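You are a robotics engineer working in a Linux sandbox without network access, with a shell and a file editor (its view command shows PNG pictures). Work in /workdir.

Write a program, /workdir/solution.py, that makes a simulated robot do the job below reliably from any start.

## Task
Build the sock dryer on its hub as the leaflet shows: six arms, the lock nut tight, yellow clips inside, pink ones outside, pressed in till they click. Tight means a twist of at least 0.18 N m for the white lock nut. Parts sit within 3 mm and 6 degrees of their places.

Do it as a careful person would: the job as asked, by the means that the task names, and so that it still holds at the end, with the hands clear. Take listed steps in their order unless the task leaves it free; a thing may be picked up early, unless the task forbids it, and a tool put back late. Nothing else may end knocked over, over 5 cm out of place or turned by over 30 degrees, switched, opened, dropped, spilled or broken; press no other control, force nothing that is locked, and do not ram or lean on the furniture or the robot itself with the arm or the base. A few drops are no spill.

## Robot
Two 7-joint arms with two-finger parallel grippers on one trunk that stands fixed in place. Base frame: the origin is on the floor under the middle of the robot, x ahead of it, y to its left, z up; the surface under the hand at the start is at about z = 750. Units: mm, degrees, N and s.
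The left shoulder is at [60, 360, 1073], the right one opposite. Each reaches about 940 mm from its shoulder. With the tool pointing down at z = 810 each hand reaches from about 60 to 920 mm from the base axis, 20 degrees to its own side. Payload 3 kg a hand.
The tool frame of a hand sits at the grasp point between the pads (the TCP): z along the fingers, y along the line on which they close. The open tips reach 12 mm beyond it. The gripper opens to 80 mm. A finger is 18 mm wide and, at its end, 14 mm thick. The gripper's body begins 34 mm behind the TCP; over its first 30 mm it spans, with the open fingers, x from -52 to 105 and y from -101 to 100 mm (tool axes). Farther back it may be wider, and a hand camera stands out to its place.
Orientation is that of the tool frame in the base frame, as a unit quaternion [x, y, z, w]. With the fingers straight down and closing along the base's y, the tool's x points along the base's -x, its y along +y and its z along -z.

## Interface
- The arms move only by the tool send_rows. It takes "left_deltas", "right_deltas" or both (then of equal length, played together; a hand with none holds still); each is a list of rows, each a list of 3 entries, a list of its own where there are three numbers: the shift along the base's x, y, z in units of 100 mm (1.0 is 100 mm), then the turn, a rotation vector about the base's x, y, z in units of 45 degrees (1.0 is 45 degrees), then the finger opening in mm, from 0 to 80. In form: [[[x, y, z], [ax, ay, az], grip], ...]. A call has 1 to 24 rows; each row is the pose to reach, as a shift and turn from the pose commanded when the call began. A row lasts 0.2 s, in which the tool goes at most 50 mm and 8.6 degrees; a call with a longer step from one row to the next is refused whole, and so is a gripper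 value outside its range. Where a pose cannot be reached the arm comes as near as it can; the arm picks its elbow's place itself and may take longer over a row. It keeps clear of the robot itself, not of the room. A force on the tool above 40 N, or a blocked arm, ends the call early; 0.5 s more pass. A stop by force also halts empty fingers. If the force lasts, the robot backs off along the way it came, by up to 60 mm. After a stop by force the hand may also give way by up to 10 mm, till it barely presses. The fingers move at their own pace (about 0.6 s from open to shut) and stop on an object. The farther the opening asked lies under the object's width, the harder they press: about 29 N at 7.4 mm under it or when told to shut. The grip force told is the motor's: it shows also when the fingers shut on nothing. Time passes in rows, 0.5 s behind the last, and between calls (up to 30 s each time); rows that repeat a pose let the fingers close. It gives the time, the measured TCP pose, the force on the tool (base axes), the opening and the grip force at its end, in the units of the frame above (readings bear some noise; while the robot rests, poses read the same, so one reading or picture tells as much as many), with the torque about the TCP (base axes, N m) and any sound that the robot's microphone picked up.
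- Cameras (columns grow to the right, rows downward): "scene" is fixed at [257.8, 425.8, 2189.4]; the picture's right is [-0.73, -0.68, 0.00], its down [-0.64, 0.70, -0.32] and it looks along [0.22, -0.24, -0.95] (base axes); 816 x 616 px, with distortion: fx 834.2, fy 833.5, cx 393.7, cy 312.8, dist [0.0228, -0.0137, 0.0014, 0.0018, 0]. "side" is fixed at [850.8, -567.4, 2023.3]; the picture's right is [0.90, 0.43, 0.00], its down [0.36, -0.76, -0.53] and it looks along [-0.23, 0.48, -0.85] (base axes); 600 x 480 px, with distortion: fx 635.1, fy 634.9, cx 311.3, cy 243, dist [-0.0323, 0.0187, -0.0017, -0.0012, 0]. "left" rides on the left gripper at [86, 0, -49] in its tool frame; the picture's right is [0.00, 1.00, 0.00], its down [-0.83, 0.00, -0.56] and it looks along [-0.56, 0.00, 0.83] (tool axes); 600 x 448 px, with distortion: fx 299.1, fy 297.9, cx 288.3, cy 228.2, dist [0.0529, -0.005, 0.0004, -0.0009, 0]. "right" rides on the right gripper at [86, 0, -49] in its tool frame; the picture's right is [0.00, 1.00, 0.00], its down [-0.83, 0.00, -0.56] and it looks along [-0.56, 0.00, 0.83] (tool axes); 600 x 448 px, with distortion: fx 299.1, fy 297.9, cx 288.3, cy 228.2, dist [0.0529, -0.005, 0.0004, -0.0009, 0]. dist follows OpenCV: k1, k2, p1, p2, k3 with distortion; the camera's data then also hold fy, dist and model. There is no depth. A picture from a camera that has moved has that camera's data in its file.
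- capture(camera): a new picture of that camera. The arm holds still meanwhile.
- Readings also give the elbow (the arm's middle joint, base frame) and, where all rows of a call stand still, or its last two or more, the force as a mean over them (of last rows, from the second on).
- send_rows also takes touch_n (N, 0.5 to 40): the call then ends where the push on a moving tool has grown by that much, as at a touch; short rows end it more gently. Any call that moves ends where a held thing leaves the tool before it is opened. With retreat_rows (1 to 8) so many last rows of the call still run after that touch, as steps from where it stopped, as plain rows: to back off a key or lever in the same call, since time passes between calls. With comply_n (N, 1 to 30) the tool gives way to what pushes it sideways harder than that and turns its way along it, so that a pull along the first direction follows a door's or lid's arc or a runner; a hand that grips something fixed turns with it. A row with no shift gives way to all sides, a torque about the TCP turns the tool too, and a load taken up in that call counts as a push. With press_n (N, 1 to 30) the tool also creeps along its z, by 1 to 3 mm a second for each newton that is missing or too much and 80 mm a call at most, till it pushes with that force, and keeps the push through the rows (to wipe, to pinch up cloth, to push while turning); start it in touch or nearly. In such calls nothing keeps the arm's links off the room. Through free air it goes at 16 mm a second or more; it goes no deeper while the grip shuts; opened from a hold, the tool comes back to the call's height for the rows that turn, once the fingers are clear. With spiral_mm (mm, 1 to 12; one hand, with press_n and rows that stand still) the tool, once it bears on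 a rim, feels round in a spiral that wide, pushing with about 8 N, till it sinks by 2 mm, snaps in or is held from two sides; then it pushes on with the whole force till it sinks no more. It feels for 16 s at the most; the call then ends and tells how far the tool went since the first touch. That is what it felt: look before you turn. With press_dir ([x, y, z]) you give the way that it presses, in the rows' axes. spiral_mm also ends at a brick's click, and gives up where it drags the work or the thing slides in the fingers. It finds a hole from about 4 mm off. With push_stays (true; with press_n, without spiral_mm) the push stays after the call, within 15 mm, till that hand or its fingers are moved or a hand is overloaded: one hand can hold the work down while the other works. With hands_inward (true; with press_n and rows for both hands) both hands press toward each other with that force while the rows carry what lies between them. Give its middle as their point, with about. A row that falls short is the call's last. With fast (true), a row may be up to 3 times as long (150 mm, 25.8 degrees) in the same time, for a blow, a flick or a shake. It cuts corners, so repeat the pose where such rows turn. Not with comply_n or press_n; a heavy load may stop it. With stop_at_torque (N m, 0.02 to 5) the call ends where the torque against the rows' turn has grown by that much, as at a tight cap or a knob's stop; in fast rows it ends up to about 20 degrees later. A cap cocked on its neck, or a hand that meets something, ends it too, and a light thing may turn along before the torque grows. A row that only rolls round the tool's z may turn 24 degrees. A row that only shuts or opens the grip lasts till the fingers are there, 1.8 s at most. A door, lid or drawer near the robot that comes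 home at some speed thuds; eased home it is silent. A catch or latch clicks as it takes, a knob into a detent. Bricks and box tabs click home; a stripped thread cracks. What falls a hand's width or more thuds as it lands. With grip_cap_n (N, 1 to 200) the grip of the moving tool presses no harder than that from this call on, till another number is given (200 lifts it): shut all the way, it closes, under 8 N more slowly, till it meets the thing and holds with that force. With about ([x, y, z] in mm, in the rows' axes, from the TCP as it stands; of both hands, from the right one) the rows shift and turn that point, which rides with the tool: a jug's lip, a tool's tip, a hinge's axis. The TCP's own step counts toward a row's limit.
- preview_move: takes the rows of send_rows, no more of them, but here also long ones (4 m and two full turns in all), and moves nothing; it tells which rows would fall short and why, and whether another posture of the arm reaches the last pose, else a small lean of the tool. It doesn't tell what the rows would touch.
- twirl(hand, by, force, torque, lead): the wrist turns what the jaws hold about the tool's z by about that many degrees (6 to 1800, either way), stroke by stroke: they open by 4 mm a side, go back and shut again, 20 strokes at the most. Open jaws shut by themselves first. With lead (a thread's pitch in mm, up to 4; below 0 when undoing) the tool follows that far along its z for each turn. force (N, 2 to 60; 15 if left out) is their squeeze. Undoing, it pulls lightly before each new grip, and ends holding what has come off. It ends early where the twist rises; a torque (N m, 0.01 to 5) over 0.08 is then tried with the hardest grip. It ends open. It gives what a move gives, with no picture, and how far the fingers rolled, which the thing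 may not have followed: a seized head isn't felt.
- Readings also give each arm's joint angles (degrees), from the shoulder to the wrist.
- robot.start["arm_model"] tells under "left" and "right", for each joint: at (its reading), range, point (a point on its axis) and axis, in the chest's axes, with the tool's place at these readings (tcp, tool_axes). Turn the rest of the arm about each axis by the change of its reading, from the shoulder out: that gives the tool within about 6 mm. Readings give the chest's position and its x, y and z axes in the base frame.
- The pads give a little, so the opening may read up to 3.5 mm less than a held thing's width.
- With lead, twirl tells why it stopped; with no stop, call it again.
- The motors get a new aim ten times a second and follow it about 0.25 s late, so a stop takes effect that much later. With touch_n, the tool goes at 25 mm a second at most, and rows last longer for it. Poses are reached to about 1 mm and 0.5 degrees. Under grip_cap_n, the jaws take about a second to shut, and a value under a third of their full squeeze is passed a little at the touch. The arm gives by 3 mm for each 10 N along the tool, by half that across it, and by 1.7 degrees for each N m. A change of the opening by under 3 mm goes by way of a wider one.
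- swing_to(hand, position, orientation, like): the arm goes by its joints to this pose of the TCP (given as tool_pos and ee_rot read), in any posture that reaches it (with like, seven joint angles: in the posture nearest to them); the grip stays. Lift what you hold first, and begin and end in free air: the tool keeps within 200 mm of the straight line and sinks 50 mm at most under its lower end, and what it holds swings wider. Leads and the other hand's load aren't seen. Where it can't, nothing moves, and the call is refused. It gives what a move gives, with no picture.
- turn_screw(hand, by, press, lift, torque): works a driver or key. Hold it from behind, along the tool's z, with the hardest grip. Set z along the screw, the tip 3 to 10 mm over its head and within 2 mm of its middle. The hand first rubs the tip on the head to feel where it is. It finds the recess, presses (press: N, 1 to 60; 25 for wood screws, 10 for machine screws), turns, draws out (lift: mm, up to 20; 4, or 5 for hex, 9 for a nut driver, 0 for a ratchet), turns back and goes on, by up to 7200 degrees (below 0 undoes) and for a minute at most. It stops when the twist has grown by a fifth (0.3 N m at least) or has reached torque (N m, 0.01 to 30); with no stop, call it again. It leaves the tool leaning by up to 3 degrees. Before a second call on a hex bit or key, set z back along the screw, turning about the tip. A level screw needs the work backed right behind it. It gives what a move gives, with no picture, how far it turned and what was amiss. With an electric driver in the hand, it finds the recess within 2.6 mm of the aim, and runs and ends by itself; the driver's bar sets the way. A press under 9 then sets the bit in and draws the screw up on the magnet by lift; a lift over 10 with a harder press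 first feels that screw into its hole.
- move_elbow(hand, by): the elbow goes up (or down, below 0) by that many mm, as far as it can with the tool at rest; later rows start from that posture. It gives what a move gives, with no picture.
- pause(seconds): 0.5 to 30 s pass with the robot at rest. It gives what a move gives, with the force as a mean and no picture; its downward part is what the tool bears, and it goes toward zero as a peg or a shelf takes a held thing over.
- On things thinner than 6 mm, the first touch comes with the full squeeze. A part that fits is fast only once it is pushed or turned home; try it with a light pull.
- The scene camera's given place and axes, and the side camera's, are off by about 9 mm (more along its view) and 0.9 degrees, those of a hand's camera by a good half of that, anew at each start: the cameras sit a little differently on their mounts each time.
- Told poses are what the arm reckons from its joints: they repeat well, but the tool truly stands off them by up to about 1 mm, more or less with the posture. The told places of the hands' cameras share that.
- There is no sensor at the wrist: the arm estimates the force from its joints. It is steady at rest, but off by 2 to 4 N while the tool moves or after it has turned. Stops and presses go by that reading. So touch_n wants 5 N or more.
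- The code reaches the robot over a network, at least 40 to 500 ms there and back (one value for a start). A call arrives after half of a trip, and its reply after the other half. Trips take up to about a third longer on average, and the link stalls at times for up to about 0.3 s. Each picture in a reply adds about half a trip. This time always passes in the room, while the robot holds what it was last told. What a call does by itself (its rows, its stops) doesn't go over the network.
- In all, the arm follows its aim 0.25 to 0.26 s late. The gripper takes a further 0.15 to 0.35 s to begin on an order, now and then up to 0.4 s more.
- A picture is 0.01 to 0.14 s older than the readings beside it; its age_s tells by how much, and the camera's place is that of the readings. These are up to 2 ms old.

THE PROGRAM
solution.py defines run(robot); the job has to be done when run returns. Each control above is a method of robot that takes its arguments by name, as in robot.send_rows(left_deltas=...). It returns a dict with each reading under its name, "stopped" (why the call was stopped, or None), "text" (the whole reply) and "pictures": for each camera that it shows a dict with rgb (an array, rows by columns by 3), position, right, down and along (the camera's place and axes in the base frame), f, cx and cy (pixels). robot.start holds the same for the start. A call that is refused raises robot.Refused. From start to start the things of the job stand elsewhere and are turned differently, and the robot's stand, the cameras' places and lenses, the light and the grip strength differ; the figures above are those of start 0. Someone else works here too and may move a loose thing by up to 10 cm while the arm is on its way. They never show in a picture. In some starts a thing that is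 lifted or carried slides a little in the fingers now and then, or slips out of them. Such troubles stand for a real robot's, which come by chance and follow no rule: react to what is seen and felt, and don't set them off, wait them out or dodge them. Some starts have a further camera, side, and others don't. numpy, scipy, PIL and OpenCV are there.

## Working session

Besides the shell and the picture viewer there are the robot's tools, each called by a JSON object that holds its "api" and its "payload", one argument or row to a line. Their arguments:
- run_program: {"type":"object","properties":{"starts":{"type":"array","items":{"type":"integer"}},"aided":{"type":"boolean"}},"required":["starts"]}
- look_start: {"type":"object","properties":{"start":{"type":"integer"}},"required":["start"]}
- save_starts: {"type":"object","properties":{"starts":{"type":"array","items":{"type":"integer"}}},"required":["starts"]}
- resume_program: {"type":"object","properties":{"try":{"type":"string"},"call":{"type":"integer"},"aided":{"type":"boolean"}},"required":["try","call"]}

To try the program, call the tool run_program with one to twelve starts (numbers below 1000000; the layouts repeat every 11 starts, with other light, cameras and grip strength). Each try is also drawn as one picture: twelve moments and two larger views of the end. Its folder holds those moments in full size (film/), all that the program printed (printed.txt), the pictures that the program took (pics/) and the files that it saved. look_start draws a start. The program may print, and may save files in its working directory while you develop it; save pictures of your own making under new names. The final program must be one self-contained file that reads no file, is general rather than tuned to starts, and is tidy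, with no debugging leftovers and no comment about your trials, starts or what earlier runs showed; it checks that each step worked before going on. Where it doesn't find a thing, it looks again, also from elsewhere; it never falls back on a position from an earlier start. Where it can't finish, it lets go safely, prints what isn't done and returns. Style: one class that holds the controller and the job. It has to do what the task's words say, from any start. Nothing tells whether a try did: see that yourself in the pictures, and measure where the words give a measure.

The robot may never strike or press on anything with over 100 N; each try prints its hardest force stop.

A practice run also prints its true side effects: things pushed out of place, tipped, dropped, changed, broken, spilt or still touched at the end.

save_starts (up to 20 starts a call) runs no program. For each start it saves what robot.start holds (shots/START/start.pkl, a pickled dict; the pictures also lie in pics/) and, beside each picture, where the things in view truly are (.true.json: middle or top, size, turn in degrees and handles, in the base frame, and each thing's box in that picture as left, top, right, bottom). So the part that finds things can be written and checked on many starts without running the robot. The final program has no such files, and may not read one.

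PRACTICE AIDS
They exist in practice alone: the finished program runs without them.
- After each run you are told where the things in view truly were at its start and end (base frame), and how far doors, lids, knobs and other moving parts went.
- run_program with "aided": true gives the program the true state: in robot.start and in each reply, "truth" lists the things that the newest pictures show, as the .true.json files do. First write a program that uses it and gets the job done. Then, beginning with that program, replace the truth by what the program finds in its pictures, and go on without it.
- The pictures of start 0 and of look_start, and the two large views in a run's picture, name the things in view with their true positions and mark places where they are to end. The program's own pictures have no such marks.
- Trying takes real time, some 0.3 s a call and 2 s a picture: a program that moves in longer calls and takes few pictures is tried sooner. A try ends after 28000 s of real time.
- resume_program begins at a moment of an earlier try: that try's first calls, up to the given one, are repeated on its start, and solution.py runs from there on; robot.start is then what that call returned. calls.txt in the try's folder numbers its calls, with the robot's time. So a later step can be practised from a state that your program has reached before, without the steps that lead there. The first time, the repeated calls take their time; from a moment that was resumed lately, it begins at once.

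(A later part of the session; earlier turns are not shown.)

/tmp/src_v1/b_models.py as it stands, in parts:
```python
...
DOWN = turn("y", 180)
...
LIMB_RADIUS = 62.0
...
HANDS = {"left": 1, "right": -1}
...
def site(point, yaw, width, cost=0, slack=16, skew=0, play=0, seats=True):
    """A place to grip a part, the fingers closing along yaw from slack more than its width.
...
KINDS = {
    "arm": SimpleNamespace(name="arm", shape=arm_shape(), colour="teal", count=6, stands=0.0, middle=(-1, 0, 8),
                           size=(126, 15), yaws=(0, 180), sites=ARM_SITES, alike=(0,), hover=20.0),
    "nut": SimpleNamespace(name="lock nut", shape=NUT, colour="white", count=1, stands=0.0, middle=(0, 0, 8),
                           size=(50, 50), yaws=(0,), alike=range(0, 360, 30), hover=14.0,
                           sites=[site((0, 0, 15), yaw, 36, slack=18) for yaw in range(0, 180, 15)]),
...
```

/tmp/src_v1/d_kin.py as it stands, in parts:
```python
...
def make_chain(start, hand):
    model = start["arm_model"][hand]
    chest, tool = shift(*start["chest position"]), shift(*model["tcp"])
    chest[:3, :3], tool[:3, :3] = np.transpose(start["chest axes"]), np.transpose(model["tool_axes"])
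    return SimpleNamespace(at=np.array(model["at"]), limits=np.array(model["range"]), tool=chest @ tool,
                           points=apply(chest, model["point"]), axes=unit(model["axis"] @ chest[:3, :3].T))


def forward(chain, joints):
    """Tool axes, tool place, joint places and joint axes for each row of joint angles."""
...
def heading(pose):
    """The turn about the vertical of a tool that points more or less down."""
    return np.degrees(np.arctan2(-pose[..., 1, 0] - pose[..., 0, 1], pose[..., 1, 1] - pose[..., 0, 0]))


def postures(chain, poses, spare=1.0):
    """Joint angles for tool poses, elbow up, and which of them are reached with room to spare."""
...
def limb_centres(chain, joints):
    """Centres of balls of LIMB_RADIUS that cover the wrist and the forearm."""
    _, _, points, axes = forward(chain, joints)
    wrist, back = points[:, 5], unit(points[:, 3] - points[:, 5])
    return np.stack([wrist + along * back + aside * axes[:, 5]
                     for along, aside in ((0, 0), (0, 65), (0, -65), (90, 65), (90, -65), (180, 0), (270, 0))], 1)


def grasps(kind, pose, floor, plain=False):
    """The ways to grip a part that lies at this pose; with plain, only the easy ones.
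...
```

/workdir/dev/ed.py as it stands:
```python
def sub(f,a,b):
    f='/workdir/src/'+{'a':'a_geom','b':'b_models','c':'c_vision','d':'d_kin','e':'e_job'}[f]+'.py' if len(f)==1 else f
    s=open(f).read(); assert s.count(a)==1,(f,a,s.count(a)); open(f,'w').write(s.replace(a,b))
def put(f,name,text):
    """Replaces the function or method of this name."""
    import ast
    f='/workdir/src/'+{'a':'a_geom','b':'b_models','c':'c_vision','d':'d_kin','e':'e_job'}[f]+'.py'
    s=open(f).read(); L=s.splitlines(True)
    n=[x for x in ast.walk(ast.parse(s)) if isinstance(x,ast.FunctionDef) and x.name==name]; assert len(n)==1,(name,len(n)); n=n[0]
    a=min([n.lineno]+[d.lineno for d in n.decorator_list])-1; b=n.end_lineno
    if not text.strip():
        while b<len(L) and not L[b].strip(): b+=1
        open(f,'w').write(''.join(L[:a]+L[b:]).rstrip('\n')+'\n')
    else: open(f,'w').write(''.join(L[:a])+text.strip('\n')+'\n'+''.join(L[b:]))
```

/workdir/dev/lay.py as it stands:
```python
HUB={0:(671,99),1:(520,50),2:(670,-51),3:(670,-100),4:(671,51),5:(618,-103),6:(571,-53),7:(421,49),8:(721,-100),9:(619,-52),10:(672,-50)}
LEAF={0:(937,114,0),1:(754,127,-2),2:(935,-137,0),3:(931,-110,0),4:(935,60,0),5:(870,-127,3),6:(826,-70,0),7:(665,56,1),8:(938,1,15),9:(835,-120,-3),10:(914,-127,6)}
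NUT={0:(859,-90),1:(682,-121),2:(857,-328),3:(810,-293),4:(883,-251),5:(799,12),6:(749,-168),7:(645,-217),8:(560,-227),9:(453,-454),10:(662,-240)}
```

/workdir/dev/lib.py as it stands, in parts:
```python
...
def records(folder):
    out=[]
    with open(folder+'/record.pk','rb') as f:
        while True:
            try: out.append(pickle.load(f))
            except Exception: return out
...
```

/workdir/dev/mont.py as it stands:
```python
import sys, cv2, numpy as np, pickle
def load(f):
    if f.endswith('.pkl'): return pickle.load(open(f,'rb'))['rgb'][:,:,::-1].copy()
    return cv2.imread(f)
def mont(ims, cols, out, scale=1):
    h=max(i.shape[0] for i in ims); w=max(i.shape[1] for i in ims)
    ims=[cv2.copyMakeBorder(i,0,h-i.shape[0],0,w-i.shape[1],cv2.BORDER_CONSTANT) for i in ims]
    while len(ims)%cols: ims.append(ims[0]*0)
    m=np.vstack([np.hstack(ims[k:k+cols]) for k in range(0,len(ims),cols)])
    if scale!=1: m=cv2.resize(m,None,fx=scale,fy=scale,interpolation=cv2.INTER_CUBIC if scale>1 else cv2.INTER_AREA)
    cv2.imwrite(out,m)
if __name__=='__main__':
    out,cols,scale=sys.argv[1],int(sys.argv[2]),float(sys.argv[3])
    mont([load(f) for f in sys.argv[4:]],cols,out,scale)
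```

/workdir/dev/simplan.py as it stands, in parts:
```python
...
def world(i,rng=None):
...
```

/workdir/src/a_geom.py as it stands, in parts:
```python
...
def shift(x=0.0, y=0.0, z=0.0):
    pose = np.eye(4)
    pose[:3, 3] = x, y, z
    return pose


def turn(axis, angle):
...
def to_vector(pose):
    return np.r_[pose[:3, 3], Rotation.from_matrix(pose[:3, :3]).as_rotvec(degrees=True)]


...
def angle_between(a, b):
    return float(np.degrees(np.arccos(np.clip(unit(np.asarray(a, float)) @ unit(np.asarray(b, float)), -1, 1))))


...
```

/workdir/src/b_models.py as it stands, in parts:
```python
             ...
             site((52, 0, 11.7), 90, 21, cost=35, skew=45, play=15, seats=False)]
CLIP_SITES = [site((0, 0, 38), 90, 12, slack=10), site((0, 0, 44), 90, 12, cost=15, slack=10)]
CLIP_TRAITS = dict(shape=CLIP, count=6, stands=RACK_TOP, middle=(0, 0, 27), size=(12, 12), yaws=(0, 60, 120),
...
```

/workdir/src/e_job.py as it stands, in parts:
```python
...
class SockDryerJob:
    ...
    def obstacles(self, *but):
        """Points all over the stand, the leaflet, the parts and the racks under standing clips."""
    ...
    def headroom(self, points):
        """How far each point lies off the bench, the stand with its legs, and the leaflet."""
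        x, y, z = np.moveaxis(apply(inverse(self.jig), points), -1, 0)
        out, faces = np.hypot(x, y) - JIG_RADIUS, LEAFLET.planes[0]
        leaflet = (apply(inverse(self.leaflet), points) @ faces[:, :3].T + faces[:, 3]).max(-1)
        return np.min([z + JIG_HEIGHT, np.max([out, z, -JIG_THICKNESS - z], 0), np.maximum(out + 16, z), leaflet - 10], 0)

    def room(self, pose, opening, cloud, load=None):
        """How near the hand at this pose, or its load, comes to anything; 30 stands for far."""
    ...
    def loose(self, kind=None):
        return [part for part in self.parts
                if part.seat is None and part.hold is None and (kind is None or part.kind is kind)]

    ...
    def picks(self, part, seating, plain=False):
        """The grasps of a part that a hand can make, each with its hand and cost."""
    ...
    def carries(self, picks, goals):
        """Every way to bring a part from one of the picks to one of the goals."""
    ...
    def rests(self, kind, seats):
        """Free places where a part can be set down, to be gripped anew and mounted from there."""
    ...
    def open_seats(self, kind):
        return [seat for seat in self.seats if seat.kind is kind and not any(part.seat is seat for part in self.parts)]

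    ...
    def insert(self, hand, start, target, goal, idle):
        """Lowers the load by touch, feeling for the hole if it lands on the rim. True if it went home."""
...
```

```bash
cd /workdir && python3 - <<'E'
exec(open('/workdir/dev/lib.py').read())
for f in ('runs/008_start1','runs/008_start6'):
    R=records(f); C={h:make_chain(R[0][2],h) for h in HANDS}; seen=set()
    for i,(n,k,r) in enumerate(R):
        if 'meet the other' in r.get('text',''):
            h='left' if 'left_deltas' in k else 'right'; o='right' if h=='left' else 'left'
            key=tuple(np.round(np.array(r[h+'_tool_pos'])/40))
            if key in seen: continue
            seen.add(key); L=limb_centres(C[h],np.array([r[h+'_joint angles']]))[0]; M=limb_centres(C[o],np.array([r[o+'_joint angles']]))[0]
            print(i,h,np.round(r[h+'_tool_pos']),'wrist',L[0].round(),'elbow',np.round(r[h+'_elbow']),'other',np.round(r[o+'_tool_pos']),M[0].round(),'min xy',np.linalg.norm(np.vstack([L,r[h+'_tool_pos']])[:,:2]-r[o+'_tool_pos'][:2],axis=1).min().round())
for p in ((290,380,1190),(260,460,1190),(230,500,1190),(260,460,1300),(200,520,1250)):
    J,ok=postures(C['left'],[shift(*p)@turn('z',25)@DOWN]); print(p,J.round(),ok,forward(C['left'],J)[2][0,3].round())
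E
python3 - <<'E'
import cv2,glob,sys
sys.path.insert(0,'/workdir/dev'); from mont import mont
mont([cv2.imread(f'/workdir/shots/{i}/pics/000_scene.png') for i in (0,2,3,5,7,10)],3,'/workdir/v/a.png',.78)
E
```

```text
136 right [ 207.  275. 1002.] wrist [ 206.  188. 1209.] elbow [ 174. -186. 1325.] other [ 290.  381. 1190.] [ 202.  389. 1397.] min xy 134.0
157 right [ 255.  238. 1010.] wrist [ 253.  149. 1216.] elbow [ 207. -223. 1331.] other [ 289.  381. 1190.] [ 200.  385. 1396.] min xy 147.0
179 right [ 302.  234. 1013.] wrist [ 281.  149. 1221.] elbow [ 171. -209. 1340.] other [ 289.  381. 1190.] [ 202.  383. 1397.] min xy 148.0
200 right [ 180.  260. 1016.] wrist [ 134.  186. 1223.] elbow [ -29. -159. 1315.] other [ 290.  380. 1190.] [ 203.  388. 1396.] min xy 163.0
221 right [195. 244. 948.] wrist [ 188.  111. 1128.] elbow [ 170. -216. 1345.] other [ 290.  380. 1191.] [ 203.  396. 1397.] min xy 166.0
254 right [194. 270. 970.] wrist [ 180.  170. 1171.] elbow [ 187. -192. 1323.] other [ 290.  381. 1190.] [ 203.  393. 1397.] min xy 146.0
287 left [ 355. -301.  982.] wrist [ 358. -213. 1189.] elbow [ 304.  176. 1189.] other [ 291. -380. 1189.] [ 204. -388. 1396.] min xy 102.0
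288 left [ 355. -298.  983.] wrist [ 358. -210. 1189.] elbow [ 305.  179. 1191.] other [ 291. -380. 1189.] [ 204. -388. 1396.] min xy 104.0
376 left [ 302. -235.  986.] wrist [ 296. -147. 1193.] elbow [ 227.  219. 1316.] other [ 290. -380. 1190.] [ 204. -389. 1398.] min xy 146.0
413 left [ 257. -182. 1032.] wrist [ 214. -158. 1251.] elbow [   1.  163. 1326.] other [ 290. -381. 1191.] [ 205. -358. 1397.] min xy 201.0
450 left [ 202. -294.  970.] wrist [ 190. -196. 1172.] elbow [ 163.  168. 1316.] other [ 291. -380. 1190.] [ 207. -408. 1397.] min xy 123.0
566 left [ 274. -186. 1032.] wrist [ 262. -144. 1253.] elbow [ 209.  236. 1336.] other [ 289. -380. 1190.] [ 202. -386. 1397.] min xy 195.0
95 right [249. 294. 971.] wrist [ 217.  198. 1172.] elbow [ 123. -154. 1318.] other [ 289.  380. 1191.] [ 202.  386. 1398.] min xy 95.0
129 left [ 254. -239. 1012.] wrist [ 243. -153. 1219.] elbow [ 170.  213. 1343.] other [ 290. -380. 1190.] [ 202. -383. 1398.] min xy 146.0
163 left [ 299. -233. 1010.] wrist [ 277. -148. 1217.] elbow [ 165.  208. 1342.] other [ 290. -381. 1190.] [ 202. -384. 1397.] min xy 148.0
244 left [ 222. -275. 1013.] wrist [ 217. -187. 1220.] elbow [ 171.  188. 1328.] other [ 290. -380. 1190.] [ 203. -369. 1398.] min xy 126.0
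268 right [ 299.  183. 1034.] wrist [ 303.  142. 1255.] elbow [ 231. -238. 1323.] other [ 290.  380. 1191.] [ 202.  386. 1398.] min xy 198.0
288 right [ 282.  234. 1006.] wrist [ 255.  149. 1212.] elbow [ 138. -201. 1347.] other [ 290.  380. 1191.] [ 202.  386. 1398.] min xy 146.0
364 left [ 346. -257. 1008.] wrist [ 316. -174. 1214.] elbow [ 176.  178. 1318.] other [ 290. -380. 1190.] [ 202. -377. 1397.] min xy 135.0
386 right [ 316.  182. 1034.] wrist [ 293.  141. 1254.] elbow [ 193. -228. 1341.] other [ 289.  380. 1191.] [ 202.  384. 1398.] min xy 199.0
456 left [ 293. -243.  962.] wrist [ 267. -156. 1168.] elbow [ 185.  194. 1326.] other [ 290. -380. 1190.] [ 202. -385. 1397.] min xy 137.0
480 right [ 264.  232. 1029.] wrist [ 285.  147. 1237.] elbow [ 190. -220. 1338.] other [ 290.  380. 1190.] [ 203.  389. 1397.] min xy 151.0
(290, 380, 1190) [[ -5. -61.   0. 149.   0.  93.  20.]] [ True] [-176.  339. 1298.]
(260, 460, 1190) [[-27. -63.   0. 149.   0.  93.  -2.]] [ True] [-157.  251. 1291.]
(230, 500, 1190) [[-39. -63.  -0. 149.   0.  94. -14.]] [ True] [-129.  204. 1289.]
(260, 460, 1300) [[-27. -55.  -0. 129.   0. 106.  -2.]] [ True] [-129.  265. 1322.]
(200, 520, 1250) [[-49. -61.  -0. 139.   0. 102. -24.]] [ True] [ -95.  183. 1300.]
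```

View /workdir/v/a.png

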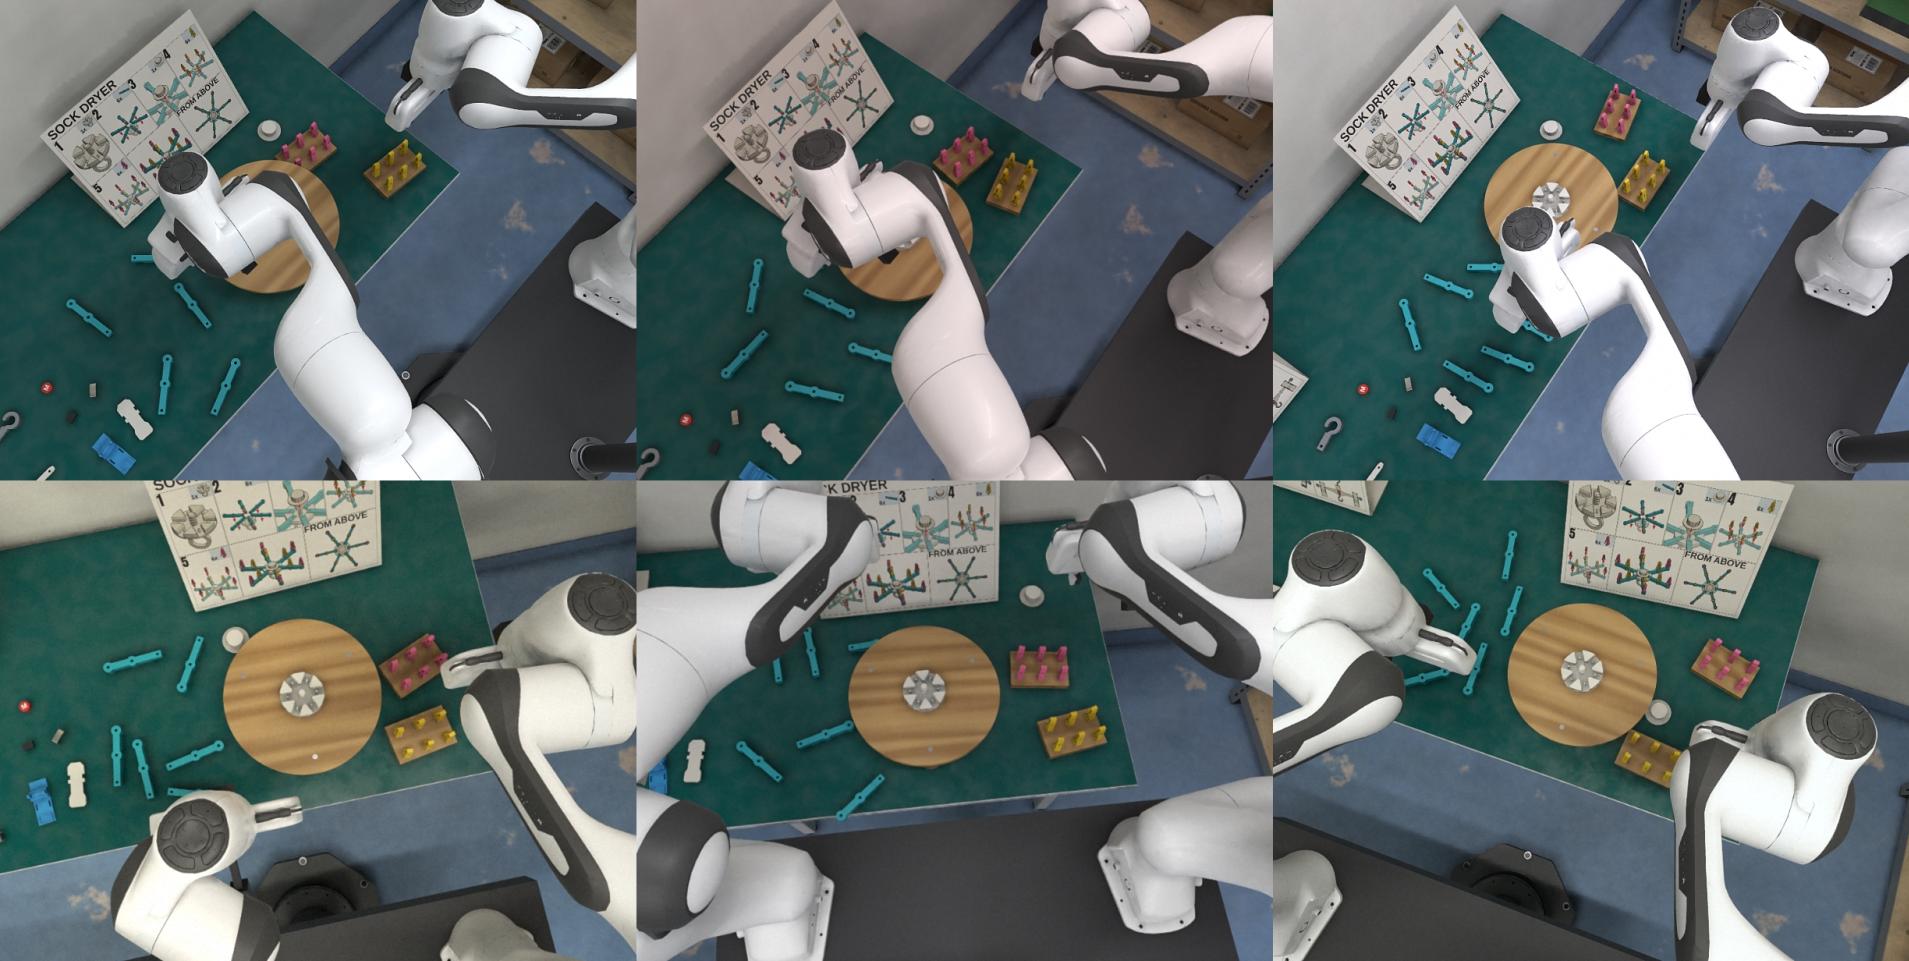

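```bash
cd /workdir && python3 - <<'E'
exec(open('dev/ed.py').read())
sub('b','CLIP_SITES = [site((0, 0, 38), 90, 12, slack=10), site((0, 0, 44), 90, 12, cost=15, slack=10)]','''CLIP_SITES = [site((0, 0, 38), 90, 12, slack=10, skew=30), site((0, 0, 44), 90, 12, cost=15, slack=10),
              site((0, 0, 36), 0, 13, cost=12, slack=12, skew=30)]''')
E
cat > dev/t10.py <<'E'
__name__='x'; exec(open('/workdir/dev/simplan.py').read())
def why(i,name,xy):
    job=world(i); part=min(job.loose(KINDS[name]),key=lambda p:np.linalg.norm(p.pose[:2,3]-xy))
    if name!='arm': job.parts=[p for p in job.parts if p.kind is not KINDS['arm']]
    else: job.parts=[p for p in job.parts if p is part or p.kind is not KINDS['arm']]
    print(i,name,to_vector(part.pose).round(),'r',np.linalg.norm((part.pose-job.jig)[:2,3]).round(),HUBS[i],LEAF[i])
    G=list(grasps(part.kind,part.pose,750)); cloud=job.obstacles()
    rooms=np.array([min(job.room(shift(*s*g.way)@g.pose,g.opening,cloud) for s in (0,.33,.66,1)) for g in G])
    for h in job.hands:
        for spare in (1,0):
            J,ok=postures(h.chain,[g.pose for g in G],spare); c=limb_centres(h.chain,J); l=job.headroom(c).min(1)
            print('  ',h.name,spare,len(G),'reach',ok.sum(),'limbs',(ok&(l>LIMB_RADIUS)).sum(),'room',(rooms>2).sum(),'all',(ok&(l>LIMB_RADIUS)&(rooms>2)).sum())
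    P=sorted(job.picks(part,False),key=lambda p:p.cost)
    print('  picks',[(p.hand.name[0],p.grasp.site.point[0],p.grasp.skew,round(angle_between(p.grasp.pose[:3,2],(0,0,-1))),round(p.cost)) for p in P[:8]])
    R=list(job.rests(part.kind,job.open_seats(part.kind))); print('  rests',len(R),'carries',len(job.carries(P[:30],R)),'direct',len({id(p.goal) for p in job.carries(job.picks(part,True),job.open_seats(part.kind))}))
why(2,'arm',(839,85)); why(7,'arm',(580,146)); why(5,'nut',(799,12))
E
python3 dev/t10.py; (python3 dev/simplan.py 0 3 & python3 dev/simplan.py 10 2; wait)
```

```text
2 arm [839.  85. 750.   0.   0. -25.] r 217.0 (670, -51) (935, -137, 0)
   left 1 486 reach 87 limbs 59 room 27 all 0
   left 0 486 reach 133 limbs 94 room 27 all 0
   right 1 486 reach 0 limbs 0 room 27 all 0
   right 0 486 reach 2 limbs 0 room 27 all 0
  picks []
  rests 12 carries 0 direct 0
7 arm [580. 146. 750.   0.   0. -85.] r 186.0 (421, 49) (665, 56, 1)
   left 1 486 reach 333 limbs 333 room 1 all 1
   left 0 486 reach 378 limbs 376 room 1 all 1
   right 1 486 reach 261 limbs 255 room 1 all 0
   right 0 486 reach 314 limbs 302 room 1 all 0
  picks [('l', 0, -60, 24, 136)]
  rests 12 carries 11 direct 0
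5 nut [799.  12. 750.   0.   0.   0.] r 214.0 (618, -103) (870, -127, 3)
   left 1 216 reach 49 limbs 39 room 5 all 0
   left 0 216 reach 68 limbs 57 room 5 all 0
   right 1 216 reach 35 limbs 17 room 5 all 0
   right 0 216 reach 59 limbs 36 room 5 all 0
  picks []
  rests 6 carries 0 direct 0
10 40s rows 723 aR@26 p12 s-15 50 | aL s15 31 | aL p12 7 | aL p24 27 | aL 1 | aL 0 | nR>REST p44 153 | nR 21 | yR@36 p12 30 | yR@36 s-15 32 | yR p12 19 | yR p12 19 | yR 14 | yR 15 | pR p12 22 | pR p12 19 | pR p12 19 | pR p12 20 | pR 15 | pR 15
0 51s rows 786 aL s-30 51 | aL 0 | aL 1 | aL 2 | aL 4 | aL>REST@-54 p44 169 | aL p12 12 | nR>REST p24 136 | nR 21 | yR p12 26 | yR p12 22 | yR p12 20 | yR p12 19 | yR 12 | yL 24 | pL p24 38 | pR s-15 44 | pR p12 19 | pR 15 | pL p12 34 | FAIL no pink clip can be brought to its place [array([733., -62.])]
2 49s rows 563 aL s30 44 | aL p12 13 | aL 1 | aL 1 | aL 3 | FAIL no arm can be brought to its place [array([839.,  85.])] | nR>REST p12 115 | nR 21 | yR p12 19 | yR p12 19 | yR p12 19 | yR 12 | yR 13 | pR p12 21 | pR p12 19 | pR 13 | pR 20 | pR p12 21
3 43s rows 636 aL p12 s15 35 | aL 8 | aL 3 | aL 0 | aL 2 | aR 13 | nR 21 | yR p12 20 | yR p12 19 | yR s15 23 | yR@36 24 | yR p12 21 | yR 12 | pR p12 19 | pR p12 19 | pR p12 20 | pR p12 20 | pR 12 | pR 14
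```

```bash
cd /workdir && python3 - <<'E'
__name__='x'; exec(open('/workdir/dev/simplan.py').read())
job=world(0); part=min(job.loose(KINDS['pink']),key=lambda p:np.linalg.norm(p.pose[:2,3]-(733,-62))); print(to_vector(part.pose))
for k,a in enumerate(range(0,360,60)):
    job.loose(KINDS['arm'])[k].pose=job.jig@turn('z',a)@shift(85); job.loose(KINDS['yellow'])[k].pose=job.jig@turn('z',a)@shift(85,0,15.5)
job.parts=[p for p in job.parts if p is part or p.kind not in (KINDS['pink'],)]
cloud=job.obstacles()
for g in grasps(part.kind,part.pose,766):
    r=[job.room(shift(*s*g.way)@g.pose,g.opening,cloud) for s in (0,.33,.66,1)]
    if min(r)>-1: print(g.site.point,g.skew,round(heading(g.pose)),g.pose[:3,2].round(2),np.round(r,1),[(postures(h.chain,[g.pose])[0].round()[0,[3,6]],postures(h.chain,[g.pose])[1][0]) for h in job.hands])
print([(p.hand.name,round(p.cost)) for p in job.picks(part,True)])
E
```

```text
[733. -62. 766.   0.   0. -21.]
(0, 0, 38) -30 -51 [-0.35  0.43 -0.83] [ 2.9 -0.9 -0.1 10.2] [(array([  50., -186.]), np.False_), (array([57., 55.]), np.True_)]
(0, 0, 38) -30 129 [-0.35  0.43 -0.83] [ 2.9 -0.9 -0.1 10.2] [(array([  50., -186.]), np.False_), (array([  57., -125.]), np.True_)]
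(0, 0, 36) 30 -81 [ 0.  0. -1.] [0.7 1.7 2.7 4.1] [(array([ 50., -49.]), np.False_), (array([77., 96.]), np.False_)]
(0, 0, 36) 30 -81 [-0.03  0.21 -0.98] [4.  2.4 1.3 6.8] [(array([ 50., -45.]), np.False_), (array([80., 92.]), np.True_)]
(0, 0, 36) 30 -81 [-0.06  0.4  -0.91] [6.2 1.1 0.6 9.4] [(array([ 50., -47.]), np.False_), (array([81., 78.]), np.True_)]
(0, 0, 36) 30 -81 [-0.09  0.55 -0.83] [ 6.6 -0.4 -0.2 10.5] [(array([  50., -186.]), np.False_), (array([81., 68.]), np.True_)]
(0, 0, 36) 30 -81 [-0.11  0.69 -0.72] [ 6.6 -0.3  1.3 10.5] [(array([  50., -186.]), np.False_), (array([79., 60.]), np.True_)]
(0, 0, 36) 30 99 [ 0.  0. -1.] [0.7 1.7 2.7 4.1] [(array([50., 96.]), np.False_), (array([ 77., -75.]), np.True_)]
(0, 0, 36) 30 99 [-0.03  0.21 -0.98] [4.  2.4 1.3 6.8] [(array([50., 96.]), np.False_), (array([ 80., -88.]), np.True_)]
(0, 0, 36) 30 99 [-0.06  0.4  -0.91] [6.2 1.1 0.6 9.4] [(array([  50., -186.]), np.False_), (array([  81., -102.]), np.True_)]
(0, 0, 36) 30 99 [-0.09  0.55 -0.83] [ 6.6 -0.4 -0.2 10.5] [(array([  50., -186.]), np.False_), (array([  81., -112.]), np.True_)]
(0, 0, 36) 30 99 [-0.11  0.69 -0.72] [ 6.6 -0.3  1.3 10.5] [(array([  50., -186.]), np.False_), (array([  79., -120.]), np.True_)]
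[]
```

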